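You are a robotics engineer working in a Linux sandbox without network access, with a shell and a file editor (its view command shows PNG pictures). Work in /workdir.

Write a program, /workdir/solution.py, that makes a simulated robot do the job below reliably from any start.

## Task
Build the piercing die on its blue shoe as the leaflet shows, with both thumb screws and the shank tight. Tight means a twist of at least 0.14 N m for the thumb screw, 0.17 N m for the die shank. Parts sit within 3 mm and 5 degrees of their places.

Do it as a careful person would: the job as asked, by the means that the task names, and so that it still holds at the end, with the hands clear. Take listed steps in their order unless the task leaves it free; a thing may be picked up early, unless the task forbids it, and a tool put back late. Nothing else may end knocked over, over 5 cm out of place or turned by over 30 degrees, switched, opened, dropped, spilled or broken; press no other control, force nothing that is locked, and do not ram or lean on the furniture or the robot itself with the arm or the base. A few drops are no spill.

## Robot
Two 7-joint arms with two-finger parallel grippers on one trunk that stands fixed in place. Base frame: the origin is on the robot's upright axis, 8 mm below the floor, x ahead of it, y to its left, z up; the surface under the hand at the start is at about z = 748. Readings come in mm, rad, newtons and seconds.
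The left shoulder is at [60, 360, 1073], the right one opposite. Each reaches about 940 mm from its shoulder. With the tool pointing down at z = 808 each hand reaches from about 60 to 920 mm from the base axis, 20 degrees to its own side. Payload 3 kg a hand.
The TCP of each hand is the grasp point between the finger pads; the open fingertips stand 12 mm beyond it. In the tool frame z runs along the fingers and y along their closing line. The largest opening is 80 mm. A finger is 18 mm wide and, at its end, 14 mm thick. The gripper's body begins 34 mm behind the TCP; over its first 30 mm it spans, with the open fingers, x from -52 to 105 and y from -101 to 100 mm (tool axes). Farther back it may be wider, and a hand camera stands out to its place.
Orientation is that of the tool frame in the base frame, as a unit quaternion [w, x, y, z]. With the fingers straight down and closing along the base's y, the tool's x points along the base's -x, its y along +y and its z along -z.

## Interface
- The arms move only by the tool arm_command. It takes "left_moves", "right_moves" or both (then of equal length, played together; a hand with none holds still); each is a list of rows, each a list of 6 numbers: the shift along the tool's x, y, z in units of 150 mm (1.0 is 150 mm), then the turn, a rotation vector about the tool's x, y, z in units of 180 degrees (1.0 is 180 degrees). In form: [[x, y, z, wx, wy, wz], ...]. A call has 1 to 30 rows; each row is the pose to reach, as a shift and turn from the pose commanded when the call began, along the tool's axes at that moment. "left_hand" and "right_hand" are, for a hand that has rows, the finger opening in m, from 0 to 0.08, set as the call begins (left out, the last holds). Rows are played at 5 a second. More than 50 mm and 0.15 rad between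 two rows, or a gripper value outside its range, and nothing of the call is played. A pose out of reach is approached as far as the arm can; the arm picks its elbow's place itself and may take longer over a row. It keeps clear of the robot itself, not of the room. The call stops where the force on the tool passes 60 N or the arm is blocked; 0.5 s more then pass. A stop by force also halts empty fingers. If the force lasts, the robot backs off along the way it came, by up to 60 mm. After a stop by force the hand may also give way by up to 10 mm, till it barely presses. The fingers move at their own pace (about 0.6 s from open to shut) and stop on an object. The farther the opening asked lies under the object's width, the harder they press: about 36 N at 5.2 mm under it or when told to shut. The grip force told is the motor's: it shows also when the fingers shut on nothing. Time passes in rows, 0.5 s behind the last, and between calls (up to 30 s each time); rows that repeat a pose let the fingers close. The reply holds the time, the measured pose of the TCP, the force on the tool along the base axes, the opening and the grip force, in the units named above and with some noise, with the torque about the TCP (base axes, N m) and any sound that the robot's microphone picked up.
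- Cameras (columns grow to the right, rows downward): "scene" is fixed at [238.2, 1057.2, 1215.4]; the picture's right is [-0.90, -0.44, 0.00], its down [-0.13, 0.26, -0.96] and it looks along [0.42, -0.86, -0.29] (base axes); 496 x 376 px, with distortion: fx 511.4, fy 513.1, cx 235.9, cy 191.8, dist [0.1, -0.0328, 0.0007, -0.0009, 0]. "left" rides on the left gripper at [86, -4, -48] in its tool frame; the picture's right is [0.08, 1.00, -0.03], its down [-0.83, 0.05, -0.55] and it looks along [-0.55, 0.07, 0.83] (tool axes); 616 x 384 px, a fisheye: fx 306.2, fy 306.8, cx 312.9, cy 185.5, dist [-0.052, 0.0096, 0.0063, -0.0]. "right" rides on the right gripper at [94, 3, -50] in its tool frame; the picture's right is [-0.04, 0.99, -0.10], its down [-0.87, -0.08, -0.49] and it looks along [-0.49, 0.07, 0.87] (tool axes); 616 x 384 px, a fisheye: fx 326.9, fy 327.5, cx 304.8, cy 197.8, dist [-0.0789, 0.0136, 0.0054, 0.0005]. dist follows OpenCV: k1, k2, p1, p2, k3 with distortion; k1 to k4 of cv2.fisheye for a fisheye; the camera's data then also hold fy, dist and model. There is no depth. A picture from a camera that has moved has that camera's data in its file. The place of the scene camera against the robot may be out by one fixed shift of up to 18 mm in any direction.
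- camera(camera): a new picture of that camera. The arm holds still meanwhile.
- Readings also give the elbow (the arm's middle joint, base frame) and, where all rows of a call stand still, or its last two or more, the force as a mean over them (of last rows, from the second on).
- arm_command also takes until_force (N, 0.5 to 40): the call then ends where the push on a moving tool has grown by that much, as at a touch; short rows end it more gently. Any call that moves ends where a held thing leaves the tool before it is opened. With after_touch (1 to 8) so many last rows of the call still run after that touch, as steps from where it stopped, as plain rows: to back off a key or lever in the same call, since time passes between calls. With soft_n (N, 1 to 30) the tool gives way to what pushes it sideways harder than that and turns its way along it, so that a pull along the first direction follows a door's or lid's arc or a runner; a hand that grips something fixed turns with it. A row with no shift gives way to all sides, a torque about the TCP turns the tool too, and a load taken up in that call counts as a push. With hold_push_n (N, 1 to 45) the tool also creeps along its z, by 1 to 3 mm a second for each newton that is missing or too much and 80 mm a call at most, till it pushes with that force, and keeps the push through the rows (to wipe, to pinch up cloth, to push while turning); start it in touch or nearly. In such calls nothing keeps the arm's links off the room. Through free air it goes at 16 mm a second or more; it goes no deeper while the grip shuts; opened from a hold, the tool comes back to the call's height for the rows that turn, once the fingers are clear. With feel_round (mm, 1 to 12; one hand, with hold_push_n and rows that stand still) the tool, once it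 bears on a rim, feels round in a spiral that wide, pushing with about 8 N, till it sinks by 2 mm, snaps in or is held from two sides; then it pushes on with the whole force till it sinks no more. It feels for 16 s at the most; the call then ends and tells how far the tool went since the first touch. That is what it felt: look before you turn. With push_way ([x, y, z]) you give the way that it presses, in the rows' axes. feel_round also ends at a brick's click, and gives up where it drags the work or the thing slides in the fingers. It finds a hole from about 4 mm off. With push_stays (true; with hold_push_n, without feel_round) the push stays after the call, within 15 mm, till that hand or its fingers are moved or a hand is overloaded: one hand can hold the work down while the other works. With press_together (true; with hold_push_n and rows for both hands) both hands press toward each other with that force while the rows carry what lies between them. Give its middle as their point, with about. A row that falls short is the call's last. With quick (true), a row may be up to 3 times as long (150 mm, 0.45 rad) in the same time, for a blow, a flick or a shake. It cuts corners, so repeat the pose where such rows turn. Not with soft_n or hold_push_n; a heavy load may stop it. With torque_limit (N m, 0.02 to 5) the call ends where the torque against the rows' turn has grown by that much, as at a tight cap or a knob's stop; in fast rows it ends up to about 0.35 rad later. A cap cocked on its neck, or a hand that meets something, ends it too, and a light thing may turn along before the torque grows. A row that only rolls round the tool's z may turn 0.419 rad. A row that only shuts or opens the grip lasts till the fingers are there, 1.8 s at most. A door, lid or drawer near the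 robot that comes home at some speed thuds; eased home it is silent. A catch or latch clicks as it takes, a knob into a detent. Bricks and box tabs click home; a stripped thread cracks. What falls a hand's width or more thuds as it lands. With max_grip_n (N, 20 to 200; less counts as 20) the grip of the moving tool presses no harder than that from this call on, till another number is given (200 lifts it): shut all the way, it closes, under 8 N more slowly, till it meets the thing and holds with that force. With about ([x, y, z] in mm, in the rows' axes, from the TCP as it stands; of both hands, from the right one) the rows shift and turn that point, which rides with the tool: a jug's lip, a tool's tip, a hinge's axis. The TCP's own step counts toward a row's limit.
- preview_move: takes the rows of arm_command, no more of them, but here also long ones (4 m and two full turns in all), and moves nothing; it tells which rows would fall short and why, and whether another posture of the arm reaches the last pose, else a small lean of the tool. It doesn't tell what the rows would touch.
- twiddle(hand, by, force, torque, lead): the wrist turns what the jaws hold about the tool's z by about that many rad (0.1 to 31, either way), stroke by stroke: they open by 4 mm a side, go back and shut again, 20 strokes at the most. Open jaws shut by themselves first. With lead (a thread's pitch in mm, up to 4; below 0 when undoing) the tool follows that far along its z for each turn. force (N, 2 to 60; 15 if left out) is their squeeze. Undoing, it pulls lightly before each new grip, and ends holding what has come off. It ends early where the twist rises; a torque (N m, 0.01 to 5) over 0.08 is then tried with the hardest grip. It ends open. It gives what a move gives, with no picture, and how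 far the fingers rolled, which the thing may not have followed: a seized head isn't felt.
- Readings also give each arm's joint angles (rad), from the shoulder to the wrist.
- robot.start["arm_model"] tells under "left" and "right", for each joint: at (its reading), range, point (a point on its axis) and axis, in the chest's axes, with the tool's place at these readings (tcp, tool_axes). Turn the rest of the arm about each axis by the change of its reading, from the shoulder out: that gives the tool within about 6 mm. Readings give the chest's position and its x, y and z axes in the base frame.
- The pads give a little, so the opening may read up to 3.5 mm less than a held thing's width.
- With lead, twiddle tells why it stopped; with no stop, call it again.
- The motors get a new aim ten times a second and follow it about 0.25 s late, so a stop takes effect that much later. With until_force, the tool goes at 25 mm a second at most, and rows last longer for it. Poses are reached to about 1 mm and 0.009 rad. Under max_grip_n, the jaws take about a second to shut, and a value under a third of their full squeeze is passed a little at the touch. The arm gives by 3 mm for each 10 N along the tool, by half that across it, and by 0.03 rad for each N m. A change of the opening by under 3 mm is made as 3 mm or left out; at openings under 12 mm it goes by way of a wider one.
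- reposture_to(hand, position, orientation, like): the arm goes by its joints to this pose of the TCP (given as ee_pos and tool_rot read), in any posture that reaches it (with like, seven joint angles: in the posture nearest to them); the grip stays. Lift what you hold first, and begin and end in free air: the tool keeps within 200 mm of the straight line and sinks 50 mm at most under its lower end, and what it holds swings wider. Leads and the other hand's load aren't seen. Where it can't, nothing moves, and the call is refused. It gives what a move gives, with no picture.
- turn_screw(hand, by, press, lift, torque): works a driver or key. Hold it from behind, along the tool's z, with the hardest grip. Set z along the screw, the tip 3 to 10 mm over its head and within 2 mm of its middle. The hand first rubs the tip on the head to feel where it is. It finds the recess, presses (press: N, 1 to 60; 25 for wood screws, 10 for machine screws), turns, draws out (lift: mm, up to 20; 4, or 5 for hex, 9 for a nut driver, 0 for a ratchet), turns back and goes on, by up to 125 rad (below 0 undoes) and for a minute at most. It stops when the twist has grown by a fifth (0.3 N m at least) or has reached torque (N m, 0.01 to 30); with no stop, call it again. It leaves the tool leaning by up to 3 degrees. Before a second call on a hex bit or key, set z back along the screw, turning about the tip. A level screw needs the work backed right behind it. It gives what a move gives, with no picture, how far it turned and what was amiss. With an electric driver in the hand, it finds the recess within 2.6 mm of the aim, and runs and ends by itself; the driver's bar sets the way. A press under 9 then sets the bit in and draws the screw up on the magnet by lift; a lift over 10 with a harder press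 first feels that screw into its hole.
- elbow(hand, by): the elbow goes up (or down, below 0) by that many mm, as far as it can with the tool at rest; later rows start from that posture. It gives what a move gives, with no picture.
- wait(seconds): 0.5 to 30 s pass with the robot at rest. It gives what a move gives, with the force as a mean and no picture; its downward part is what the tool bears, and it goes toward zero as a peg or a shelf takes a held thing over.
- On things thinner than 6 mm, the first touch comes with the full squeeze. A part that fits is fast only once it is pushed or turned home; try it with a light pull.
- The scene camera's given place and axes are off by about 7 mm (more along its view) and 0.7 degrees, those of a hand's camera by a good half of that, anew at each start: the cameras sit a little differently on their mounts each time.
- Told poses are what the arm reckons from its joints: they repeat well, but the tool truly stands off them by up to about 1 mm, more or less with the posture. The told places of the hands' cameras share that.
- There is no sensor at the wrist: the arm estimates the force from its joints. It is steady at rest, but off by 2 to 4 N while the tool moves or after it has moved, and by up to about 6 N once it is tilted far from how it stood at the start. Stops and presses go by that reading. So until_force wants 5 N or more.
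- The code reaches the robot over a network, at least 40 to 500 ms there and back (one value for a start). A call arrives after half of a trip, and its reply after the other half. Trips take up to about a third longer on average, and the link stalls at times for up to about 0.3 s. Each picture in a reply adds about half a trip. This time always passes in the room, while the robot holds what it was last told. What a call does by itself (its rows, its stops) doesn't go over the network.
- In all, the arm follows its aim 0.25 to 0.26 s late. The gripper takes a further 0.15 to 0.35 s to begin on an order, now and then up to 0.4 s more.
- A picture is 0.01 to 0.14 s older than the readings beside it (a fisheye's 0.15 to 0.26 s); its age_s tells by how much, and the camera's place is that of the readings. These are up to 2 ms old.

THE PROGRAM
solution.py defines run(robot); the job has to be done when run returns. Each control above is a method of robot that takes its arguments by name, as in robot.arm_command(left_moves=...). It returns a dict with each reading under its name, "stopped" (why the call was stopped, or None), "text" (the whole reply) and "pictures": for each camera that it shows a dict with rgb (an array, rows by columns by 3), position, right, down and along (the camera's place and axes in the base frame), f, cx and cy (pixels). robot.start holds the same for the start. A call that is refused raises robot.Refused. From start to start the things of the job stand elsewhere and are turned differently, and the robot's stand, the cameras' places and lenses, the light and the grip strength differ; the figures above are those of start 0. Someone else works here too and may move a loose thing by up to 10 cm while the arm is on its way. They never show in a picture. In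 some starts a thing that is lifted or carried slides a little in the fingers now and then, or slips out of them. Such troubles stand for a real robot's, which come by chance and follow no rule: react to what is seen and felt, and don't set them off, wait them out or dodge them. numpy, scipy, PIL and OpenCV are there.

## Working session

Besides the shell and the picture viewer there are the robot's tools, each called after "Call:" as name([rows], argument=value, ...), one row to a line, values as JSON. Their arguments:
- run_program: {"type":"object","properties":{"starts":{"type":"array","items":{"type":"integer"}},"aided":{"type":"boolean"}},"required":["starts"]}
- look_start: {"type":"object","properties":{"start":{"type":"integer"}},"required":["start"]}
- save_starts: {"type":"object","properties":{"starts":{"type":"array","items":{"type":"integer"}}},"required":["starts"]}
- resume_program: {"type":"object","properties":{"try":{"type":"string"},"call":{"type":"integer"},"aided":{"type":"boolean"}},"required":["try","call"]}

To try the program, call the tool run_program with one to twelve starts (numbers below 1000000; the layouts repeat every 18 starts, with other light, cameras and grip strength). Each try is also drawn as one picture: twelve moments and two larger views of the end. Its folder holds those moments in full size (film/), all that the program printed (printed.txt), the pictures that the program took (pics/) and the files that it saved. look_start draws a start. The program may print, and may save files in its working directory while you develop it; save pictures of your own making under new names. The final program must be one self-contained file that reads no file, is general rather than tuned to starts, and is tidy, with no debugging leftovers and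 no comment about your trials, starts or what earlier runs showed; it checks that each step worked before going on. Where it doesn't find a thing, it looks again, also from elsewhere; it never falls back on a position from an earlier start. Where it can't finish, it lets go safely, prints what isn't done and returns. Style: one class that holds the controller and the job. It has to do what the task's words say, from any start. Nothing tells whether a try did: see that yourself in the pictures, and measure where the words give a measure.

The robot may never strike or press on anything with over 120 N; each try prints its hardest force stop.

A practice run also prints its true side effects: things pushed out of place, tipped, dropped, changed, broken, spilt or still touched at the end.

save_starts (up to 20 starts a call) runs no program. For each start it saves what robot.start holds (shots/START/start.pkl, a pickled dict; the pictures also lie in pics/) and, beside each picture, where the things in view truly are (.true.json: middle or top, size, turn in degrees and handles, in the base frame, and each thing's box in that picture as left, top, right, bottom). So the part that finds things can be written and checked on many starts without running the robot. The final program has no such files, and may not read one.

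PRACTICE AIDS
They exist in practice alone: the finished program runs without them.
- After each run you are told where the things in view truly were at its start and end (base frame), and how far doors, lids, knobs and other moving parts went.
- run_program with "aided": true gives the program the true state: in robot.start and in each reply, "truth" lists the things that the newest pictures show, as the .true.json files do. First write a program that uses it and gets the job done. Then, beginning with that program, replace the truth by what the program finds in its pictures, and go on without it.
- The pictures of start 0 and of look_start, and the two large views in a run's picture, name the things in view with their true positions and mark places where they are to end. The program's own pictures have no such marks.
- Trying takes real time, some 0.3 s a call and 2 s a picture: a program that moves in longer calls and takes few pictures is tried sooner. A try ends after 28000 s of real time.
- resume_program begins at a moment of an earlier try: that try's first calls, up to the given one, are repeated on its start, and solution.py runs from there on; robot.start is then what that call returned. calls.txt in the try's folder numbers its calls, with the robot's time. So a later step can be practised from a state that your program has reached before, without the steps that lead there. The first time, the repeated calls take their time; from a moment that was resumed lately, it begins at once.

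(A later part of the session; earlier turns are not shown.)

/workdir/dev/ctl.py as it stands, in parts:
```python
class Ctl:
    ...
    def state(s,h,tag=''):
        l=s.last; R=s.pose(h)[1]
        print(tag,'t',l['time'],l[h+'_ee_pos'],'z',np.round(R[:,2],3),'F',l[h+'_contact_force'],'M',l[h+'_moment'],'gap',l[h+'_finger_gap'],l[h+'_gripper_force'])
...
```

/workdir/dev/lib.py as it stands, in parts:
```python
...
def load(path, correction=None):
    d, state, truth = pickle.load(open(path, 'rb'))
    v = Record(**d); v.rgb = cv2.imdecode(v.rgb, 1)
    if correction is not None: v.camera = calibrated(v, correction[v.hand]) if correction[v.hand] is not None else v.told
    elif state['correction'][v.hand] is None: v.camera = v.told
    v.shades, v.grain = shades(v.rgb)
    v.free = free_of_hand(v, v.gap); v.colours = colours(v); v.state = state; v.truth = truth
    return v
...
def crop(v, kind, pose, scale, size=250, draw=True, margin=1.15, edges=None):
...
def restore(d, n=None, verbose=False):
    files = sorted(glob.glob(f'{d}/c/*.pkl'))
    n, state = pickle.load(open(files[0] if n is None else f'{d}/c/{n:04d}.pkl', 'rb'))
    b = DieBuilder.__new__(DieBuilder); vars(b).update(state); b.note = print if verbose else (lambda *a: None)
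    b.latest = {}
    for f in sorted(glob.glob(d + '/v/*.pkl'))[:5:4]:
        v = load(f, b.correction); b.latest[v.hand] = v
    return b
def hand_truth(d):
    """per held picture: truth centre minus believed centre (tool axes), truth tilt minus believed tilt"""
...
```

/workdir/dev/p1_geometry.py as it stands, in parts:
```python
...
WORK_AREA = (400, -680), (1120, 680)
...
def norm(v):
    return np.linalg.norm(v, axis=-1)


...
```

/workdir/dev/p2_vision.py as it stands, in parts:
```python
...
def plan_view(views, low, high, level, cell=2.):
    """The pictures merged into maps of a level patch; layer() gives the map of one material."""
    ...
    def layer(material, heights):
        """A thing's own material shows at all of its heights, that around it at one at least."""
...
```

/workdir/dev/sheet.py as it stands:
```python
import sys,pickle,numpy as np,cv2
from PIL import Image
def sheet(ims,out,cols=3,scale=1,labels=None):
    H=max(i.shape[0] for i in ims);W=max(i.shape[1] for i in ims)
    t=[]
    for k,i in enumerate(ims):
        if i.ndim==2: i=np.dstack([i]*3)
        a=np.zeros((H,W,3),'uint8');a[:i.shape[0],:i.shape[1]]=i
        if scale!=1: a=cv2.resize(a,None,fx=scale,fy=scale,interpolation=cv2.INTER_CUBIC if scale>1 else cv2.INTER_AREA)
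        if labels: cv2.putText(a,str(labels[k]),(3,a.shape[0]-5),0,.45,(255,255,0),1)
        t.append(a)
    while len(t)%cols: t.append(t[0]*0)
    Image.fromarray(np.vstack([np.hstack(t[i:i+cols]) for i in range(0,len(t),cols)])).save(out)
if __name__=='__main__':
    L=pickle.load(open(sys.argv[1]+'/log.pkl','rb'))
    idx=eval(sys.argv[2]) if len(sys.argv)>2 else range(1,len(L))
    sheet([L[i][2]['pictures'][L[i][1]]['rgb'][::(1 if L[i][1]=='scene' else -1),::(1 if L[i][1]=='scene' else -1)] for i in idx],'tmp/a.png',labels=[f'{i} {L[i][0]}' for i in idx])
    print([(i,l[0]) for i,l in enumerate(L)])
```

```bash
cd /workdir; ./lg 75 "stage\|CHECK\|confirm\|slab\|in hand\| grip \| plan " | cut -c1-400; head -2 runs/018_start181/log.txt
```

```text
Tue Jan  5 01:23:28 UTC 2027
== runs/018_start181
[0 t0] {'stopped': None, 'text': 'left hand would fall short: row 2 (row 2: the arm is stretched; short by 156.0 mm and 0.0 rad; no clear posture reaches the last pose fr
[0 t0] {'stopped': None, 'text': 'every row is in reach', 'every row is in reach': '', 'truth': [{'name': 'dowel pin', 'centre': [693.0, 12.0, 753.0], 'size': [7.0, 7.0, 
[32 t54] calibrated right [-4.33 -2.14 -6.7 ] [-0.13 -0.03 -0.18] [ 715.89 -243.07 752.72] 2.267 0.927 730.471
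[47 t94] calibrated left [-0.34 -2.11 1.46] [ 0.02 -0.06 -0. ] [ 715.67 -243.67 752.14] 2.295 0.931 729.800
[47 t94] pins [-0.92 -0.87 -0.29 -0.28]
[47 t94] site [0. 0. 0.] 1.122 [ 715.67 -243.67 752.14]
[75 t151] touch dowel left 10.440 of 11.169 [-0.36 -0.62 10.44] [-4.1 -0.2 6.9]
[85 t162] touch dowel left 11.939 of 11.169 [ 1.33 -0.65 11.94] [-2.7 -0.1 8. ]
[92 t169] touch dowel left 11.942 of 11.169 [ 0.38 0.84 11.94] [-4.4 -1.5 8.4]
[102 t179] touch dowel left 11.942 of 11.169 [-0.22 0.84 11.94] [-3.5 -1.1 8.1]
[106 t184] touch dowel left 10.042 of 11.169 [-0.52 -0.56 10.04] [-3.5 -0.4 8.6]
[111 t190] touch dowel left 12.238 of 11.169 [-0.17 -0.97 12.24] [-1.5 -0.3 7.4]
[121 t200] touch dowel left 13.047 of 11.169 [ 0.77 -0.93 13.05] [-8.9 -0.4 7.8]
[131 t210] touch dowel left 14.242 of 11.169 [ 2.51 0.06 14.24] [-4.5 -0.5 8.1]
[139 t219] touch dowel left 14.349 of 11.169 [ 1.58 1.07 14.35] [ 0.5 -5.6 7.6]
[149 t229] touch dowel left 14.747 of 11.169 [ 0.93 2.28 14.75] [ 3.8 -4.9 6.5]
[159 t239] touch dowel left 14.231 of 11.169 [-0.76 2.82 14.23] [7. 2.4 6.9]
[168 t248] touch dowel left 14.333 of 11.169 [-1.89 1.46 14.33] [0.9 4. 8.3]
[178 t259] touch dowel left 14.331 of 11.169 [-2.52 0.51 14.33] [-3.6 9.5 7.7]
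[181 t262] touch dowel left 14.431 of 11.169 [-1.52 -1.39 14.43] [-3.9 9.6 7.3]
[185 t267] touch dowel left 14.335 of 11.169 [-1.04 -2.06 14.34] [-6.3 7.4 6.7]
[195 t277] touch dowel left 14.349 of 11.169 [ 0.78 -3.01 14.35] [-8.9 0.9 6.7]
[205 t287] touch dowel left 14.650 of 11.169 [ 2.27 -1.4 14.65] [-6.2 -2.6 7.4]
[206 t288] FAILURE the dowel does not find its seat
[206 t288] Traceback (most recent call last):
 File "solution.py", line 1634, in run
 attempt(b.fill, seat)
 File "solution.py", line 1617, in attempt
 return step(*a)
 File "solution.py", line 1543, in fill
 return self.insert(part, seat, self.pick(part, goal, plan))
 File "solution.py", line 1464, in insert
 raise Failure(f'the {part.kind} does not find its seat')
<run_path>.Failure: the dowel does not find its seat

== runs/018_start184
[0 t0] {'stopped': None, 'text': 'left hand would fall short: row 2 (row 2: the arm is stretched; short by 136.0 mm and 0.0 rad; no clear posture reaches the last pose fr
[0 t0] {'stopped': None, 'text': 'every row is in reach', 'every row is in reach': '', 'truth': [{'name': 'dowel pin', 'centre': [780.0, 324.0, 770.0], 'size': [8.0, 8.0,
[33 t56] calibrated right [3.46 3.18 2.01] [-0.01 0.14 0.04] [881.89 29.88 769.51] 31.893 0.960 746.470
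[47 t98] calibrated left [ 3.58 -0.42 -4.2 ] [-0.16 -0.43 -0.04] [882.36 29.83 769.44] 31.896 0.960 746.392
[47 t98] pins [-1.04 -1.02 -0.22 -0.22]
[47 t98] site [-160. 10. 0.] 20.409 [722.36 39.83 769.44]
[61 t146] set down spring [688.46 429.83 807.84] [ 0.3 -0.01 -2.18]
[77 t183] set down shank [ 631.87 -180.99 758.39] [ 0.77 -0.92 0.17]
[95 t225] set down screw [746.92 453.83 756.95] [-0.42 0.09 0.19]
[103 t241] locate shoe 0.997 [0. 0.15 0.08] 0.021
[103 t241] drag left [861.31 66.65 792.4 ] [ 0.5 -0. -0.87] [-69.87 4.3 -0. ] 28
[114 t263] locate shoe 0.994 [-68.86 4.26 -0.08] 1.213
[114 t263] drag left [817.79 34.99 791.79] [ 0.34 0.06 -0.94] [-69.87 4.28 0. ] 28
[125 t286] locate shoe 0.998 [-67.62 3.24 0.44] 0.338
[125 t286] drag left [745.88 37.48 789.87] [ 0. 0. -1.] [-23.52 2.35 -0. ] 28
[136 t307] locate shoe 0.979 [-21.14 2.51 -0.31] 0.155
[162 t346] touch dowel left 10.066 of 11.522 [-0.36 0.41 10.07] [-1.7 1.8 6.6]
[170 t355] touch dowel left 11.866 of 11.522 [ 1.9 -0.51 11.87] [-0.8 1.4 7.7]
[179 t365] touch dowel left 9.966 of 11.522 [1. 0.37 9.97] [-5. 1.2 8.1]
[183 t370] touch dowel left 8.066 of 11.522 [0.74 0.35 8.07] [-0.7 2.2 7.1]
[184 t372] sank 7.466 [0.44 0.45 7.47] [-1. 2.1 7.1]
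[185 t389] felt 1.968 [ 0.06 -0.63 1.97] [-4. 1.1 9.6]
[193 t404] pressed 15 1.564 [-0.6 0.7 15. ]
[194 t406] pressed 30 -0.136 [-3.7 2. 31.7]
[197 t409] SEATED dowel 0.893 [-0.56 -0.82 -0.02] [('dowel pin', (-0.5))]
[222 t448] touch dowel left 6.036 of 11.522 [0.1 0.63 6.04] [-1.7 2.6 6.9]
[223 t449] sank 5.136 [-0. 0.53 5.14] [-2.5 3.2 6.9]
[224 t466] felt 0.326 [-0.22 0.23 0.33] [-0.3 -1.8 8.7]
[228 t471] SEATED dowel 0.930 [-0.03 -0.65 -0.02] [('dowel pin', (0.5))]
[252 t518] touch die plate left -0.148 of 27.845 [ 0.65 0.4 -0.15] [-1.9 0.4 5.2]
[256 t522] SEATED die plate 1.000 [ 0.08 0.42 -0.01] [('die plate', (0.0))]
[277 t566] touch button left 7.511 of 15.363 [ 0.51 -0.14 7.51] [-3.4 1.2 8.1]
[284 t580] pressed 15 0.282 [-3.8 2.6 15.8]
[287 t583] SEATED button 0.869 [-0.3 0.02 0.08] [('die button', (0.2))]
[314 t624] touch button left 7.323 of 15.363 [ 0.22 -0.06 7.32] [-3.1 2. 7. ]
[321 t638] pressed 15 0.344 [-4. 2.7 17.3]
[324 t641] SEATED button 0.754 [ 0.2 -0.32 0.07] [('die button', (0.1))]
[352 t689] touch stop pin left 0.343 of 11.522 [-0.03 -0.02 0.34] [-2.2 -2.4 8. ]
[356 t694] SEATED stop pin 0.857 [ 0.27 0.46 -0.18] [('stop pin', (-0.5))]
[384 t735] touch stripper left 0.266 of 12.482 [-0.24 0.2 0.27] [2.2 0.3 2.5]
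[388 t740] SEATED stripper 0.936 [-0.5 -0.27 -0.02] [('stripper plate', (-0.1))]
[417 t795] touch screw left 10.283 of 31.686 [ 0. 0.41 10.28] [ 0.6 -0.4 0.4]
[429 t867] tw [-0.86 0.18 1.68] 3.831 None ['left_mean force: [0.72, 0.79, 0.12]', 'right_mean force: [1.35, 0.89, 0.83]', 'fingers rolled: 14.992', 'strokes: 6']
[430 t867] [('thumb screw', (3.481896258411666), -20.0)]
[431 t928] tw [-0.96 -0.02 -0.42] -1.772 None ['left_mean force: [-0.92, 1.05, 0.9]', 'right_mean force: [0.86, 1.24, 0.62]', 'fingers rolled: 14.992', 'strokes: 6']
[432 t928] [('thumb screw', (1.4818962584116662), -160.0)]
[433 t993] tw [-0.06 -0.72 -1.32] -0.098 the twist at the wrist rose to the torque asked for ['left_mean force: [0.03, 1.28, 1.17]', 'right_mean force: [1.71, 0.55, 0.27]
[434 t993] [('thumb screw', (0.48189625841166617), -52.0)]
[438 t997] SEATED screw 0.500 [-0.69 2.11 -0.19] []
[453 t1022] FAILURE the stripper is not seen in its place
[453 t1022] Traceback (most recent call last):
 File "solution.py", line 1634, in run
 attempt(b.fill, seat)
 File "solution.py", line 1617, in attempt
 return step(*a)
 File "solution.py", line 1543, in fill
 return self.insert(part, seat, self.pick(part, goal, plan))
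 File "solution.py", line 1441, in insert
<run_path>.Failure: the stripper is not seen in its place

== runs/018_start188
[0 t0] {'stopped': None, 'text': 'left hand would fall short: row 2 (row 2: the arm is stretched; short by 125.0 mm and 0.0 rad; no clear posture reaches the last pose fr
[0 t0] {'stopped': None, 'text': 'every row is in reach', 'every row is in reach': '', 'truth': [{'name': 'dowel pin', 'centre': [765.0, 271.0, 765.0], 'size': [8.0, 8.0,
[32 t58] calibrated right [-3.28 1.12 0.37] [0.22 0.55 0.26] [809.43 104.67 765.8 ] -32.142 0.996 741.891
[47 t98] calibrated left [-0.83 -0.36 8.87] [-0.59 -0.04 -0.09] [810.39 103.41 764.77] -32.309 0.997 740.829
[47 t98] pins [-0.88 -0.83 -0.16 -0.14]
[47 t98] site [-140. -90. 0.] 9.336 [670.39 13.41 764.77]
[61 t133] set down punch plate [ 440. -226.59 754.79] [-0.23 0.69 -4.45]
[79 t174] set down screw [633.02 521.05 751.8 ] [ 0.74 0.17 -0.37]
[86 t185] locate shoe 0.991 [0.12 0.07 0.3 ] 0.044
[86 t185] drag left [813.9 97.61 786.44] [ 0.09 -0.15 -0.98] [-58.88 -37.85 -0. ] 28
[97 t207] locate shoe 0.941 [-58.17 -36.61 -0.08] -0.077
[97 t207] drag left [752.35 66.87 784.98] [ 0. 0. -1.] [-58.63 -38.24 -0. ] 28
[108 t228] locate shoe 1.000 [-57.87 -36.44 -0.2 ] -0.069
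[108 t228] drag left [694.47 30.43 784.78] [ 0. 0. -1.] [-24.08 -17.02 -0. ] 28
[119 t248] locate shoe 0.979 [-24.17 -15.77 0.33] 0.197
[146 t287] touch dowel left 7.425 of 11.969 [ 0.51 -0.12 7.43] [-1.5 2.4 6.4]
[147 t289] sank 7.325 [ 0.65 -0.17 7.33] [-1.6 2.6 6.9]
[148 t296] felt 0.353 [-0.42 -0.98 0.35] [-0.1 0.1 0. ]
[152 t300] SEATED dowel 0.893 [-0.91 -0.25 -0.09] [('dowel pin', (0.3))]
[178 t341] touch dowel left 6.809 of 11.969 [ 0.19 -0.66 6.81] [-3.7 1.8 6.8]
[179 t343] sank 6.809 [ 0.49 -0.86 6.81] [-4.1 2. 8.4]
[180 t360] felt 2.810 [ 0.17 -0.85 2.81] [-1.2 -2.9 6.2]
[188 t375] pressed 15 3.607 [-1.3 0.1 16.2]
[189 t377] pressed 30 0.307 [-3.7 1.3 31.1]
[192 t380] SEATED dowel 0.842 [-0.78 -0.15 -0.08] [('dowel pin', (0.1))]
[219 t427] touch die plate left 0.299 of 28.924 [0.96 0.85 0.3 ] [ 0.8 -2.1 6. ]
[223 t432] SEATED die plate 1.000 [0.57 0.77 0.04] [('die plate', (-0.6))]
[249 t469] touch button left 15.815 of 15.958 [ 1.64 0.46 15.81] [-2.2 -1.7 7.5]
[254 t475] touch button left 15.815 of 15.958 [ 1.34 0.4 15.81] [-2.4 -2.1 8.2]
[258 t480] touch button left 15.615 of 15.958 [ 1.52 1.49 15.61] [-1.1 -1.3 8. ]
[268 t491] touch button left 15.615 of 15.958 [ 0.89 1.77 15.61] [ 0. -1.8 7.8]
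[278 t502] touch button left 15.615 of 15.958 [-0.31 -0.03 15.61] [-4. -1.3 7.8]
[288 t513] touch button left 15.815 of 15.958 [ 0.41 -0.57 15.81] [-1. -1.8 8.5]
[293 t519] touch button left 15.615 of 15.958 [ 1.34 0.16 15.61] [-0.7 -1.6 8.4]
[303 t530] touch button left 15.515 of 15.958 [ 2.54 -0.14 15.51] [-1.5 -0.4 7.7]
[307 t536] touch button left 15.715 of 15.958 [ 2.44 1.3 15.71] [-0.4 -1.9 6.8]
[311 t541] touch button left 15.715 of 15.958 [ 1.56 2.6 15.71] [-1. -2. 7.4]
[320 t551] touch button left 15.615 of 15.958 [-0.19 2.73 15.61] [-1.1 -1.4 7.2]
[330 t563] touch button left 15.314 of 15.958 [-1.45 1.54 15.31] [-0.8 -1.3 7.9]
[334 t568] touch button left 15.315 of 15.958 [-0.75 0.72 15.32] [-0.8 -1.3 7.2]
[340 t575] touch button left 15.515 of 15.958 [-1.01 -1.03 15.51] [-3.3 -1.3 7.9]
[348 t584] touch button left 15.415 of 15.958 [-0.61 -1.53 15.41] [-1.5 -2.3 8.1]
[354 t592] touch button left 15.415 of 15.958 [ 2.01 -1.57 15.41] [-2.5 -2.3 8. ]
[359 t598] touch button left 15.315 of 15.958 [ 2.61 -0.77 15.31] [-1.3 -2.5 6.9]
[360 t599] FAILURE the button does not find its seat
[360 t599] Traceback (most recent call last):
 File "solution.py", line 1634, in run
 attempt(b.fill, seat)
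 File "solution.py", line 1617, in attempt
 return step(*a)
 File "solution.py", line 1543, in fill
 return self.insert(part, seat, self.pick(part, goal, plan))
 File "solution.py", line 1464, in insert
 raise Failure(f'the {part.kind} does not find its seat')
<run_path>.Failure: the button does not find its seat

== runs/018_start190
[0 t0] {'stopped': None, 'text': 'left hand would fall short: row 2 (row 2: the arm is stretched; short by 181.0 mm and 0.0 rad; no clear posture reaches the last pose fr
[0 t0] {'stopped': None, 'text': 'every row is in reach', 'every row is in reach': '', 'truth': [{'name': 'dowel pin', 'centre': [820.0, 189.0, 768.0], 'size': [8.0, 8.0,
[32 t61] calibrated right [ 0.9 -3.17 1.81] [-0.24 -0.08 -0.21] [ 762.77 -153.36 767.8 ] -12.507 0.951 744.967
[48 t108] calibrated left [-0.99 -2.12 -2.01] [-0.19 0.6 -0.33] [ 762.61 -152.95 768. ] -12.347 0.951 745.171
[48 t108] pins [-0.92 -0.91 -0.1 -0.01]
[48 t108] site [-80. 100. 0.] 11.511 [682.61 -52.95 768. ]
[65 t162] set down spring [ 571.54 -199.89 806.06] [ 0.75 -0.22 -1.74]
[89 t217] set down button [ 659.23 -468.06 760.39] [ 0.66 -0.25 -0.19]
[105 t256] set down screw [ 510.87 -332.05 755.64] [0.5 0.09 0.27]
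[112 t266] locate shoe 0.921 [ 0.14 -0.26 -0.1 ] -0.177
[112 t266] drag right [ 762.75 -153.21 787.9 ] [ 0. 0. -1.] [-43.71 54.68 0. ] 28
[123 t288] locate shoe 1.000 [-38.49 47.03 0.02] 0.491
[123 t288] drag right [ 724.26 -106.18 787.92] [ 0. 0. -1.] [-41.65 53.23 0. ] 28
[134 t312] locate shoe 1.000 [-32.82 38.71 0.03] 0.641
[134 t312] drag right [691.44 -67.47 787.95] [ 0. 0. -1.] [-8.83 14.52 0. ] 28
[145 t332] locate shoe 0.981 [-2.53 5.22 -0.07] 0.006
[145 t332] drag right [688.91 -62.26 787.88] [ 0. 0. -1.] [-6.3 9.3 0. ] 37
[156 t352] locate shoe 0.984 [-3.76 4.45 0.02] 0.266
[185 t406] touch dowel left -1.428 of 11.417 [ 0.19 -0.08 -1.43] [-0.8 2.1 9.1]
[189 t411] SEATED dowel 0.821 [ 0.04 -0.08 -0.07] [('dowel pin', (0.3))]
[214 t453] touch dowel left 8.990 of 11.417 [ 0.07 -0.48 8.99] [-2.4 1.1 6.9]
[220 t461] touch dowel left 10.690 of 11.417 [ 2.14 -1.18 10.69] [0.5 0.4 6.8]
[229 t472] touch dowel left 9.090 of 11.417 [0.38 0.62 9.09] [-4.3 -1.8 8.2]
[234 t478] touch dowel left 8.990 of 11.417 [-0.58 1.18 8.99] [-2.3 -1.6 8. ]
[244 t490] touch dowel left 8.990 of 11.417 [-0.98 -0.22 8.99] [-3.3 1. 7.1]
[249 t497] touch dowel left 10.590 of 11.417 [-0.48 -1.02 10.59] [-2.9 2.1 8.4]
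[259 t508] touch dowel left 10.690 of 11.417 [ 1.74 -2.18 10.69] [-0.4 0.8 8.2]
[264 t515] touch dowel left 10.590 of 11.417 [ 3.44 -0.68 10.59] [-0.4 -0.6 6.9]
[268 t520] touch dowel left 10.190 of 11.417 [ 2.92 0.48 10.19] [-1.3 -0.6 6.9]
[278 t532] touch dowel left 10.290 of 11.417 [ 1.22 1.28 10.29] [-0.3 -0.1 6.6]
[282 t537] touch dowel left 10.490 of 11.417 [-0.18 1.48 10.49] [-0.8 -0.4 9. ]
[292 t549] touch dowel left 8.790 of 11.417 [-1.36 0.7 8.79] [-3.4 1.5 8.5]
[293 t551] sank 8.790 [-1.36 0.6 8.79] [-3.1 1.2 7.1]
[294 t568] felt 5.692 [-2.72 -0.19 5.69] [3.5 2. 7.5]
[302 t585] pressed 15 5.959 [-0.9 -0.1 14.5]
[303 t587] pressed 30 3.359 [-1.3 0.4 30.9]
[304 t589] pressed 45 -0.339 [-4.7 2.6 46.7]
[307 t592] SEATED dowel 0.649 [-3.11 1.5 -0.16] [('dowel pin', (-0.0))]
[335 t641] touch die plate left 0.300 of 27.591 [0.31 0.08 0.3 ] [-5. -0.5 6.9]
[339 t646] SEATED die plate 1.000 [ 0.27 -0.03 0.01] [('die plate', (-0.0))]
[367 t692] touch button left 12.024 of 15.223 [ 0.68 1.15 12.02] [-0.8 -0.7 7.9]
[368 t694] sank 12.024 [ 0.68 1.15 12.02] [-0.7 -0.6 7.9]
[369 t711] felt 8.824 [0.17 0.87 8.82] [2.3 1.2 9. ]
[377 t727] pressed 15 9.575 [-1.8 0. 16.2]
[378 t729] pressed 30 0.475 [-0.2 -0.8 29.7]
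[381 t732] SEATED button 0.839 [-0.95 0.34 0.04] [('die button', (-0.0))]
[409 t778] touch button left 13.061 of 15.223 [ 1.02 0.36 13.06] [-1. -0.2 7.8]
[414 t784] touch button left 12.962 of 15.223 [ 2.2 0.49 12.96] [-3.2 0.6 7.2]
[420 t792] touch button left 13.362 of 15.223 [ 1.35 1.88 13.36] [-0.9 -1.8 7.9]
[426 t800] touch button left 13.462 of 15.223 [-0.35 1.28 13.46] [-1.4 -1.7 8.9]
[431 t807] touch button left 13.161 of 15.223 [-0.44 -0.24 13.16] [-4.8 -0.9 8. ]
[438 t816] touch button left 13.162 of 15.223 [ 0.37 -0.68 13.16] [-5.5 1.1 7.9]
[442 t822] touch button left 12.862 of 15.223 [ 1.19 -0.91 12.86] [-3.3 1.6 7.3]
[449 t830] touch button left 13.062 of 15.223 [ 4.45 0.38 13.06] [-0.3 0.5 6.1]
[459 t843] touch button left 14.962 of 15.223 [ 3.2 2.79 14.96] [-0.3 1.3 7.2]
[465 t850] touch button left 14.962 of 15.223 [ 1.4 2.79 14.96] [-0.4 0.5 6.7]
[470 t857] touch button left 15.062 of 15.223 [-0. 2.59 15.06] [1. 0.7 7. ]
[477 t866] touch button left 14.862 of 15.223 [-0.8 1.79 14.86] [-1.2 0.1 8.3]
[487 t878] touch button left 14.862 of 15.223 [-1.2 0.49 14.86] [-0.6 0.7 7. ]
[491 t884] touch button left 14.662 of 15.223 [-1.1 -0.71 14.66] [-0.3 1. 6. ]
[501 t896] touch button left 14.562 of 15.223 [-0.3 -1.81 14.56] [-0.8 0.5 7.6]
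[505 t902] touch button left 14.661 of 15.223 [ 1.34 -1.57 14.66] [-1.2 0. 7.9]
[509 t908] touch button left 14.662 of 15.223 [ 2.23 -1.09 14.66] [-0.8 -0.6 8.5]
[510 t908] FAILURE the button does not find its seat
[510 t908] Traceback (most recent call last):
 File "solution.py", line 1634, in run
 attempt(b.fill, seat)
 File "solution.py", line 1617, in attempt
 return step(*a)
 File "solution.py", line 1543, in fill
 return self.insert(part, seat, self.pick(part, goal, plan))
 File "solution.py", line 1464, in insert
 raise Failure(f'the {part.kind} does not find its seat')
<run_path>.Failure: the button does not find its seat

[0 t0 r0] {'stopped': None, 'text': 'left hand would fall short: row 2 (row 2: the arm is stretched; short by 156.0 mm and 0.0 rad; no clear posture reaches the last pose from here)', 'left hand would fall short': 'row 2 (row 2: the arm is stretched; short by 156.0 mm and 0.0 rad; no clear posture reaches the last pose from here)', 'truth': [{'name': 'dowel pin', 'centre': [693.0, 12.0, 753.0], 'size': [7.0, 7.0, 38.0], 'yaw': 164.0, 'tilt': 0, 'foot_top_z': [734.0, 772.0]}, {'name': 'guide post', 'centre': [747.0, 32.0, 789.0], 'size': [15.0, 15.0, 109.0], 'yaw': 11.0, 'tilt': 0, 'foot_top_z': [734.0, 843.0]}, {'name': 'dowel pin', 'centre': [681.0, -30.0, 753.0], 'size': [7.0, 7.0, 38.0], 'yaw': -98.0, 'tilt': 0, 'foot_top_z': [734.0, 772.0]}, {'name': 'guide post', 'centre': [733.0, -17.0, 789.0], 'size': [15.0, 15.0, 109.0], 'yaw': 0.0, 'tilt': 0, 'foot_top_z': [734.0, 843.0]}, {'name': 'die plate', 'centre': [850.0, -179.0, 738.0], 'size': [74.0, 48.0, 15.0], 'yaw': 147.0, 'tilt': 0, 'foot_top_z': [730.0, 745.0]}, {'name': 'die button', 'centre': [628.0, 136.0, 738.0], 'size': [14.0, 14.0, 15.0], 'yaw': 67.0, 'tilt': 0, 'foot_top_z': [730.0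, 745.0]}, {'name': 'die button', 'centre': [634.0, -167.0, 738.0], 'size': [14.0, 14.0, 15.0], 'yaw': -4.0, 'tilt': 0, 'foot_top_z': [730.0, 745.0]}, {'name': 'stripper plate', 'centre': [586.0, -283.0, 735.0], 'size': [74.0, 48.0, 10.0], 'yaw': 47.0, 'tilt': 0, 'foot_top_z': [730.0, 740.0]}, {'name': 'lift spring', 'centre': [671.0, -387.0, 760.0], 'size': [25.0, 25.0, 59.0], 'yaw': -88.0, 'tilt': 0, 'foot_top_z': [730.0, 790.0]}, {'name': 'lift spring', 'centre': [822.0, -297.0, 760.0], 'size': [25.0, 25.0, 59.0], 'yaw': -89.0, 'tilt': 0, 'foot_top_z': [730.0, 790.0]}, {'name': 'punch plate', 'centre': [791.0, -408.0, 737.0], 'size': [145.0, 41.0, 13.0], 'yaw': 61.0, 'tilt': 0, 'foot_top_z': [730.0, 743.0]}, {'name': 'headed punch', 'centre': [705.0, 54.0, 755.0], 'size': [10.0, 10.0, 42.0], 'yaw': -94.0, 'tilt': 0, 'foot_top_z': [734.0, 776.0]}, {'name': 'headed punch', 'centre': [668.0, -72.0, 755.0], 'size': [10.0, 10.0, 42.0], 'yaw': 7.0, 'tilt': 0, 'foot_top_z': [734.0, 776.0]}, {'name': 'top plate', 'centre': [586.0, -547.0, 736.0], 'size': [145.0, 41.0, 11.0], 'yaw': -127.0, 'tilt': 0, 'foot_top_z': [730.0, 741.0]}, {'name': 'stop pin', 'centre': [602.0, 120.0, 748.0], 'size': [13.0, 13.0, 35.0], 'yaw': 174.0, 'tilt': 0, 'foot_top_z': [730.0, 765.0]}, {'name': 'thumb screw', 'centre': [501.0, -271.0, 740.0], 'size': [20.0, 20.0, 46.0], 'yaw': 48.0, 'tilt': 90, 'foot_top_z': [730.0, 751.0]}], 'pictures': {}}
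[0 t0 r0] {'stopped': None, 'text': 'every row is in reach', 'every row is in reach': '', 'truth': [{'name': 'dowel pin', 'centre': [693.0, 12.0, 753.0], 'size': [7.0, 7.0, 38.0], 'yaw': 164.0, 'tilt': 0, 'foot_top_z': [734.0, 772.0]}, {'name': 'guide post', 'centre': [747.0, 32.0, 789.0], 'size': [15.0, 15.0, 109.0], 'yaw': 11.0, 'tilt': 0, 'foot_top_z': [734.0, 843.0]}, {'name': 'dowel pin', 'centre': [681.0, -30.0, 753.0], 'size': [7.0, 7.0, 38.0], 'yaw': -98.0, 'tilt': 0, 'foot_top_z': [734.0, 772.0]}, {'name': 'guide post', 'centre': [733.0, -17.0, 789.0], 'size': [15.0, 15.0, 109.0], 'yaw': 0.0, 'tilt': 0, 'foot_top_z': [734.0, 843.0]}, {'name': 'die plate', 'centre': [850.0, -179.0, 738.0], 'size': [74.0, 48.0, 15.0], 'yaw': 147.0, 'tilt': 0, 'foot_top_z': [730.0, 745.0]}, {'name': 'die button', 'centre': [628.0, 136.0, 738.0], 'size': [14.0, 14.0, 15.0], 'yaw': 67.0, 'tilt': 0, 'foot_top_z': [730.0, 745.0]}, {'name': 'die button', 'centre': [634.0, -167.0, 738.0], 'size': [14.0, 14.0, 15.0], 'yaw': -4.0, 'tilt': 0, 'foot_top_z': [730.0, 745.0]}, {'name': 'stripper plate', 'centre': [586.0, -283.0, 735.0], 'size': [74.0, 48.0, 10.0], 'yaw': 47.0, 'tilt': 0, 'foot_top_z': [730.0, 740.0]}, {'name': 'lift spring', 'centre': [671.0, -387.0, 760.0], 'size': [25.0, 25.0, 59.0], 'yaw': -88.0, 'tilt': 0, 'foot_top_z': [730.0, 790.0]}, {'name': 'lift spring', 'centre': [822.0, -297.0, 760.0], 'size': [25.0, 25.0, 59.0], 'yaw': -89.0, 'tilt': 0, 'foot_top_z': [730.0, 790.0]}, {'name': 'punch plate', 'centre': [791.0, -408.0, 737.0], 'size': [145.0, 41.0, 13.0], 'yaw': 61.0, 'tilt': 0, 'foot_top_z': [730.0, 743.0]}, {'name': 'headed punch', 'centre': [705.0, 54.0, 755.0], 'size': [10.0, 10.0, 42.0], 'yaw': -94.0, 'tilt': 0, 'foot_top_z': [734.0, 776.0]}, {'name': 'headed punch',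 'centre': [668.0, -72.0, 755.0], 'size': [10.0, 10.0, 42.0], 'yaw': 7.0, 'tilt': 0, 'foot_top_z': [734.0, 776.0]}, {'name': 'top plate', 'centre': [586.0, -547.0, 736.0], 'size': [145.0, 41.0, 11.0], 'yaw': -127.0, 'tilt': 0, 'foot_top_z': [730.0, 741.0]}, {'name': 'stop pin', 'centre': [602.0, 120.0, 748.0], 'size': [13.0, 13.0, 35.0], 'yaw': 174.0, 'tilt': 0, 'foot_top_z': [730.0, 765.0]}, {'name': 'thumb screw', 'centre': [501.0, -271.0, 740.0], 'size': [20.0, 20.0, 46.0], 'yaw': 48.0, 'tilt': 90, 'foot_top_z': [730.0, 751.0]}], 'pictures': {}}
```

```bash
cd /workdir; for s in 184 188 190; do grep -E "hold_push_n': (28|37)" runs/018_start$s/trace.txt | sed 's/.*hold_push_n/n/; s/.push_way.*]}//' | cut -c1-90; done; awk '/plan button/{f=1} f' runs/018_start188/log.txt | head -22 | sed 's/ r[0-9]*\]/]/; s/  */ /g' | cut -c1-150; echo; grep -B9 -m1 "touch dowel" runs/018_start181/log.txt | sed 's/ r[0-9]*\]/]/; s/  */ /g' | cut -c1-150; grep -h "feel_round" runs/018_start*/trace.txt | sed 's/.*q7//' | cut -c1-200; grep twiddle runs/018_start184/trace.txt | cut -c70-400; grep -E "^\[(41[0-9]|42[0-9]|4[345][0-9]) " runs/018_start184/log.txt | grep -E "slab|plan|grip"
```

```text
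n': 28,  t253.6 [794.1, 69.9, 784.6] F[6.4, -0.2, 26.4] M[0.36, -0.02, 0.46] gap 56.0 0.0 
n': 28,  t275.9 [751.4, 38.5, 784.0] F[8.7, -1.0, 26.3] M[0.52, 0.05, 0.17] gap 55.6 0.0 q
n': 28,  t296.9 [726.3, 39.8, 781.9] F[5.9, 0.3, 26.5] M[0.42, 0.59, -0.12] gap 55.6 0.0 q
n': 28,  t197.9 [759.1, 61.6, 778.7] F[2.6, 3.7, 27.7] M[0.01, 0.47, 0.09] gap 59.6 0.1 q7
n': 28,  t219.7 [698.4, 29.5, 777.4] F[5.0, 2.6, 26.4] M[0.28, -0.11, 0.08] gap 59.9 0.0 q
n': 28,  t238.9 [674.0, 13.6, 777.3] F[1.8, 3.9, 28.4] M[-0.02, 0.31, 0.18] gap 59.9 0.0 q
n': 28,  t278.7 [723.8, -100.2, 780.3] F[5.5, -4.1, 26.8] M[-0.16, 0.1, -0.11] gap 55.7 0.
n': 28,  t301.6 [687.4, -54.9, 780.4] F[7.5, -5.5, 29.1] M[-0.03, 0.32, 0.07] gap 55.7 0.1
n': 28,  t322.2 [685.6, -53.4, 780.2] F[3.8, -2.6, 23.5] M[0.38, 0.47, -0.18] gap 55.7 1.1
n': 37,  t341.7 [687.7, -54.9, 780.3] F[5.7, -6.1, 37.0] M[0.03, 0.25, 0.08] gap 55.4 0.1 
[227 t438] plan button right 1.226 [ 0. -0. 4.5] [ 0. 0. -1.] [ 0. 0. -1.]
[229 t441] confirm button 0.876 [0.9 0.81 0.85] [546.78 77.55 757.83] [-0.05 -0.01 0.01]
[230 t443] stage [-0.47 -0.25 21.47] [-0.7 -1. -0.1]
[231 t445] stage [0.53 0.35 0.57] [ 0.2 -0.8 1.4]
[231 t445] stage [ 0.53 0.35 11.07] [ 0.2 -0.8 1.4]
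[232 t446] stage [ 0.13 -0.05 -0.03] [-1.5 -0.8 0.7]
[233 t447] grip 13.900 14.961 [-0.05 -0. 4.47] [-1.3 -0.8 0.9]
[238 t455] slab die plate 0.993 [669.69 14.87 781.63] [0.49 0.49 0.01] -32.047
[240 t458] slab die plate 0.980 [669.76 14.91 781.81] [0.07 0.03 0.19] -32.070
[240 t458] in hand button 0.903 93 [-0.04 0.25 -0.18] [-0.02 -0.02 -0. ] foot [-0.05 0.26 -0.18]
[240 t458] stage [-0.05 -0.66 17.06] [-0.8 0.1 0.4]
[241 t459] stage [0.65 0.74 0.26] [-0.1 0.5 -0.4]
[242 t460] stage [-0.35 0.44 -0.24] [-0.3 -0.6 -2. ]
[243 t461] stage [-0.35 0.44 -0.24] [-0.3 -0.5 -2. ]
[244 t462] stage [ 0.15 -0.66 -0.34] [-0.6 -0.5 -0.5]
[245 t463] stage [ 0.15 -0.66 -0.34] [-0.6 -0.4 -0.5]
[246 t464] stage [-0.12 0.51 -0.34] [ 0.4 -0.9 -0.7]
[247 t465] stage [0.05 0.54 0.06] [ 0.6 -0.6 -0.1]
[249 t469] touch button left 15.815 of 15.958 [ 1.64 0.46 15.81] [-2.2 -1.7 7.5]
[250 t469] stage [-0.19 -0.07 -3.14] [-0.8 -1.3 1.4]
[251 t470] stage [-0.15 -0.16 -2.14] [ 0. -1.1 -1. ]
[252 t471] stage [-0.25 0.04 -0.84] [ 0.4 -0.6 0.3]

[66 t141] in hand dowel 0.744 82 [-0.05 -0.14 -0.02] [ 0.01 -0.04 -0. ] foot [-0.08 -0.15 -0.02]
[66 t141] stage [-0.22 0.24 17.17] [-0.3 -0.7 -0.1]
[67 t142] stage [-0.22 0.42 0.47] [-1.8 -1.1 0.5]
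[68 t144] stage [ 0.08 -0.56 -0.63] [-1.8 -1.3 0.1]
[69 t144] stage [-0.32 0.44 0.27] [-1.6 -1.4 -0.1]
[70 t145] stage [-0.12 -0.56 0.27] [-1.7 -1.1 -0.3]
[71 t146] stage [ 0.78 0.24 -0.13] [-1.8 -0.5 -0.6]
[72 t147] stage [ 0.68 0.24 -0.13] [-1.8 -0.6 -0.5]
[73 t148] stage [-0.42 0.14 0.07] [-1.5 -0.9 -0.4]
[75 t151] touch dowel left 10.440 of 11.169 [-0.36 -0.62 10.44] [-4.1 -0.2 6.9]
 -0.564 the left tool went since the first touch: [-0.1, -0.9, -5.6]
 -0.581 the left tool went since the first touch: [-0.3, 0.0, -4.7]
 -0.695 the left tool went since the first touch: [-1.8, 0.3, -7.2] | stopped in row 7 (left hand): it sank and bears again, or is held from two sides; the commanded pose is now the measured one
 -0.649 the left tool went since the first touch: [-0.8, 0.1, -3.8]
 -0.969 the left tool went since the first touch: [-1.8, -0.9, -3.4]
 -0.824 the right tool went since the first touch: [-0.5, -0.3, -3.3]
lead': 1.0} t866.6 [721.4, 70.3, 813.2] F[0.7, 0.7, 0.1] M[-0.09, -0.08, 0.08] gap 32.4 0.0 q7 -2.943 fingers rolled: 14.992 | strokes: 6
lead': 1.0} t928.5 [721.3, 70.1, 811.1] F[-1.0, 1.2, 1.0] M[0.07, -0.16, 0.17] gap 32.4 0.0 q7 -2.299 fingers rolled: 14.992 | strokes: 6
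lead': 1.0} t993.1 [722.2, 69.4, 810.2] F[0.2, 1.2, 1.1] M[-0.04, 0.08, 0.04] gap 32.0 0.1 q7 -0.782 fingers rolled: 10.716 | strokes: 7
[424 t806 r699] slab stripper 0.844 [724.91  38.42 795.2 ] [-0.14  0.02 -0.44] 33.659
[442 t1003 r1023] plan screw left 3.150 [-8.41  0.    1.11] [-0.18  0.58 -0.79] [ 0.76 -0.22 -0.61]
[448 t1012 r1029] grip 19.600 21.124 [-8.31  0.    1.26] [-1.9  1.3  1.1]
[453 t1022 r1039] slab stripper 0.201 [723.3   36.81 795.21] [-1.61 -1.62  0.01] 34.618
```

```bash
cd /workdir; ls runs/018_start188/film | tail -4; cat > tmp/t10.py <<'E'
exec(open('/workdir/dev/lib.py').read())
ims=[]
for s in (188,190,181):
    im=cv2.imread(f'runs/018_start{s}/film.png')[600:,640:]
    ims.append(cv2.resize(im[150:400,170:470],(480,400),interpolation=cv2.INTER_CUBIC))
row=[]
for f in sorted(glob.glob('runs/018_start184/v/*.pkl'))[-2:]:
    v=load(f); p=[p for p in v.state['parts'] if p.kind=='stripper'][0]
    row.append(crop(v,'stripper',p.pose,v.state['scale'],480,margin=1.6)[...,::-1])
v=load(sorted(glob.glob('runs/018_start188/v/*.pkl'))[-1]); p=[p for p in v.state['parts'] if p.kind=='die plate'][0]
row.append(crop(v,'die plate',p.pose,v.state['scale'],480,margin=1.0,draw=False)[...,::-1])
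cv2.imwrite('tmp/a.png',np.vstack([np.hstack(ims),np.hstack(row)]))
for s in (181,184,188,190):
    print(s,[(n,k,e.round(1).tolist(),round(t)) for n,k,e,t in hand_truth(f'runs/018_start{s}') if norm(e)>1.6 or abs(t)>1.5])
E
python tmp/t10.py
```

```text
08_315s.png
09_402s.png
10_495s.png
11_599s.png
181 [(62, 'dowel', [-1.1, 0.1, 1.6], 0), (64, 'dowel', [-0.9, -0.5, 1.5], 0)]
184 []
188 [(211, 'die plate', [1.8, -0.8, 0.5], 0), (213, 'die plate', [1.1, -1.2, 0.9], 0), (236, 'button', [0.9, -1.2, 0.4], 0)]
190 []
```

View /workdir/tmp/a.png

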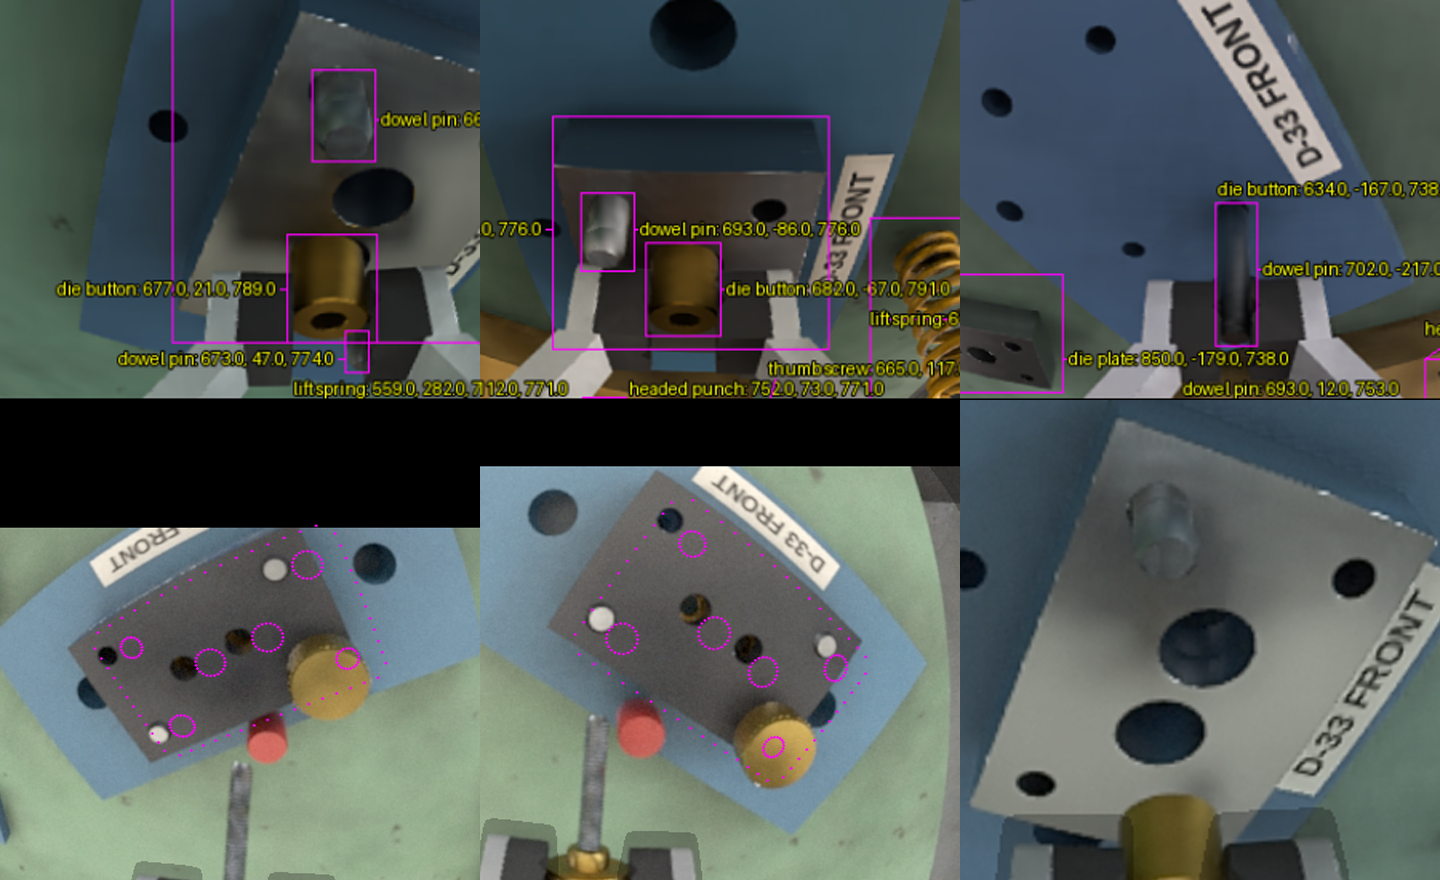

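```bash
cd /workdir; cat > tmp/t10.py <<'E'
exec(open('/workdir/dev/lib.py').read())
for f in sorted(glob.glob('runs/018_start184/v/*.pkl')):
    v,st,T=pickle.load(open(f,'rb'))
    if 420<v['n']: print(v['n'],v['tool'][:3,3],[(t['name'][:5],t['centre'],t['yaw']) for t in T if t['name'][:3] in('str','thu')])
last=None
for f in sorted(glob.glob('runs/018_start184/v/*.pkl')):
    v,st,T=pickle.load(open(f,'rb')); s=[(t['centre'],t['yaw']) for t in T if 'spring' in t['name'] and t['centre'][1]>0]
    if s and s!=last: print(v['n'],v['hand'],v['tool'][:3,3],s); last=s
d='runs/018_start188'; b=restore(d); print(b.bench.tolist())
vs=[load(f,b.correction) for f in sorted(glob.glob(d + '/v/*.pkl'))[:8]]
plan=plan_view(vs,*WORK_AREA,b.level,2.5); L=plan.layer('bench',(0,))
cv2.imwrite('tmp/a.png',np.hstack([np.dstack([L[::-1,::-1]*255]*3).astype('uint8'),cv2.resize(vs[7].rgb,(462,288))[...,::-1]]))
E
python tmp/t10.py; sed -n '248,254p' runs/018_start188/trace.txt | sed 's/.push_way.*]}//' | cut -c1-170;  sed -n '59,66p' runs/018_start184/trace.txt | cut -c1-170
```

```text
422 [735.2  -8.8 856. ] [('strip', [725.0, 38.0, 790.0], -56.0), ('thumb', [722.0, 70.0, 794.0], 120.0)]
424 [721.5 -21.  834. ] [('strip', [725.0, 38.0, 790.0], -56.0), ('thumb', [722.0, 70.0, 794.0], 120.0)]
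426 [722.2  69.8 846.5] [('strip', [725.0, 38.0, 790.0], -56.0), ('thumb', [722.0, 70.0, 794.0], 120.0)]
430 [721.4  70.3 813.2] [('strip', [724.0, 38.0, 790.0], -56.0), ('thumb', [722.0, 70.0, 791.0], -20.0)]
432 [721.3  70.1 811.1] [('strip', [724.0, 38.0, 790.0], -56.0), ('thumb', [722.0, 70.0, 789.0], -160.0)]
434 [722.2  69.4 810.2] [('strip', [727.0, 31.0, 790.0], -55.0), ('thumb', [724.0, 63.0, 788.0], -52.0)]
438 [722.   69.6 855.4] [('strip', [727.0, 31.0, 790.0], -55.0), ('thumb', [724.0, 63.0, 788.0], -52.0)]
440 [716.7 202.  823.3] [('strip', [727.0, 31.0, 790.0], -55.0), ('thumb', [724.0, 63.0, 788.0], -52.0)]
442 [671.3 124.5 823.8] [('strip', [727.0, 31.0, 790.0], -55.0), ('thumb', [724.0, 63.0, 788.0], -52.0)]
444 [679.8 205.7 807.4] [('strip', [727.0, 31.0, 790.0], -55.0), ('thumb', [724.0, 63.0, 788.0], -52.0)]
451 [771.8  44.6 855.9] [('strip', [727.0, 31.0, 790.0], -55.0), ('thumb', [724.0, 63.0, 788.0], -52.0)]
453 [780.1  67.9 833.5] [('strip', [727.0, 31.0, 790.0], -55.0), ('thumb', [724.0, 63.0, 788.0], -52.0)]
4 left [ 560.1  389.8 1025.2] [([757.0, 123.0, 777.0], -87.0)]
66 left [697.1  50.4 824.2] [([688.0, 430.0, 777.0], -66.0)]
100 left [803.  100.2 917.8] [([682.0, 428.0, 777.0], -66.0)]
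395 left [744.6 452.9 806.2] [([675.0, 418.0, 777.0], -65.0)]
[[1117.5, 582.5], [1105.0, 677.5], [500.0, 677.5], [500.0, 517.5], [530.0, -395.0], [532.5, -457.5], [542.5, -665.0], [545.0, -680.0], [1107.5, -680.0], [1117.5, -580.0]]
248 arm_command {'right_moves': 2, 'until_force': 10} t466.3 [675.3, 22.5, 805.3] F[1.8, -1.0, 1.0] M[0.08, 0.19, -0.01] gap 13.7 60.9 q7 -0.752 
249 arm_command {'right_moves': 9, 'hold_push_n': 8,  t468.7 [676.3, 23.3, 802.1] F[-2.2, -1.7, 7.5] M[0.04, -0.1, 0.08] gap 13.7 61.0 q7 -0.752 
250 arm_command {'right_moves': 1} t469.4 [675.6, 22.8, 802.1] F[-0.8, -1.3, 1.4] M[0.05, -0.12, -0.02] gap 13.7 61.2 q7 -0.75 
251 arm_command {'right_moves': 2, 'until_force': 10} t470.4 [675.7, 22.7, 803.1] F[0.0, -1.1, -1.0] M[0.08, -0.07, -0.01] gap 13.7 60.8 q7 -0.752 
252 arm_command {'right_moves': 2, 'until_force': 10} t471.4 [675.6, 22.9, 804.4] F[0.4, -0.6, 0.3] M[0.0, 0.01, -0.01] gap 13.7 60.7 q7 -0.752 
253 arm_command {'right_moves': 2, 'until_force': 10} t472.4 [675.5, 22.8, 805.5] F[0.2, -0.2, -0.2] M[0.02, -0.04, -0.04] gap 13.7 61.0 q7 -0.752 
254 arm_command {'right_moves': 9, 'hold_push_n': 8,  t474.7 [676.0, 23.3, 802.1] F[-2.4, -2.1, 8.2] M[-0.05, 0.05, -0.05] gap 13.9 61.0 q7 -0.75 
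59 arm_command {'left_moves': 6} t139.3 [757.8, 123.1, 834.0] F[-0.6, 1.5, -1.1] M[-0.16, -0.21, 0.04] gap 24.8 65.3 q7 -0.784 
60 arm_command {'left_moves': 14} t142.7 [688.4, 429.1, 815.0] F[-0.4, 2.0, -0.3] M[-0.14, -0.1, -0.06] gap 24.8 64.6 q7 -0.97 
61 arm_command {'left_moves': 11, 'until_force': 6} t145.9 [689.0, 429.6, 798.1] F[-0.1, 0.5, 1.9] M[0.0, 0.05, 0.12] gap 24.8 64.8 q7 -0.977 stopped in row 11 (left hand
62 arm_command {'left_moves': 1, 'left_hand': 0.0339245588642831} t147.1 [689.0, 429.6, 798.1] F[-0.2, 0.5, 1.7] M[0.0, 0.05, 0.13] gap 34.4 0.1 q7 -0.977 
63 arm_command {'left_moves': 4} t148.5 [688.4, 430.0, 843.4] F[-0.6, 0.9, -1.1] M[-0.02, -0.04, -0.1] gap 34.4 0.0 q7 -0.955 
64 arm_command {'left_moves': 1, 'left_hand': 0.08} t149.9 [688.5, 430.0, 843.4] F[-0.5, 1.0, -1.2] M[-0.02, -0.04, -0.1] gap 80.0 0.0 q7 -0.955 
65 arm_command {'left_moves': 21} t162.2 [697.1, 50.4, 824.2] F[-1.3, -0.5, 0.7] M[0.24, -0.14, 0.14] gap 80.0 0.1 q7 -1.466 
66 camera {'camera': 'left'}  taken
```

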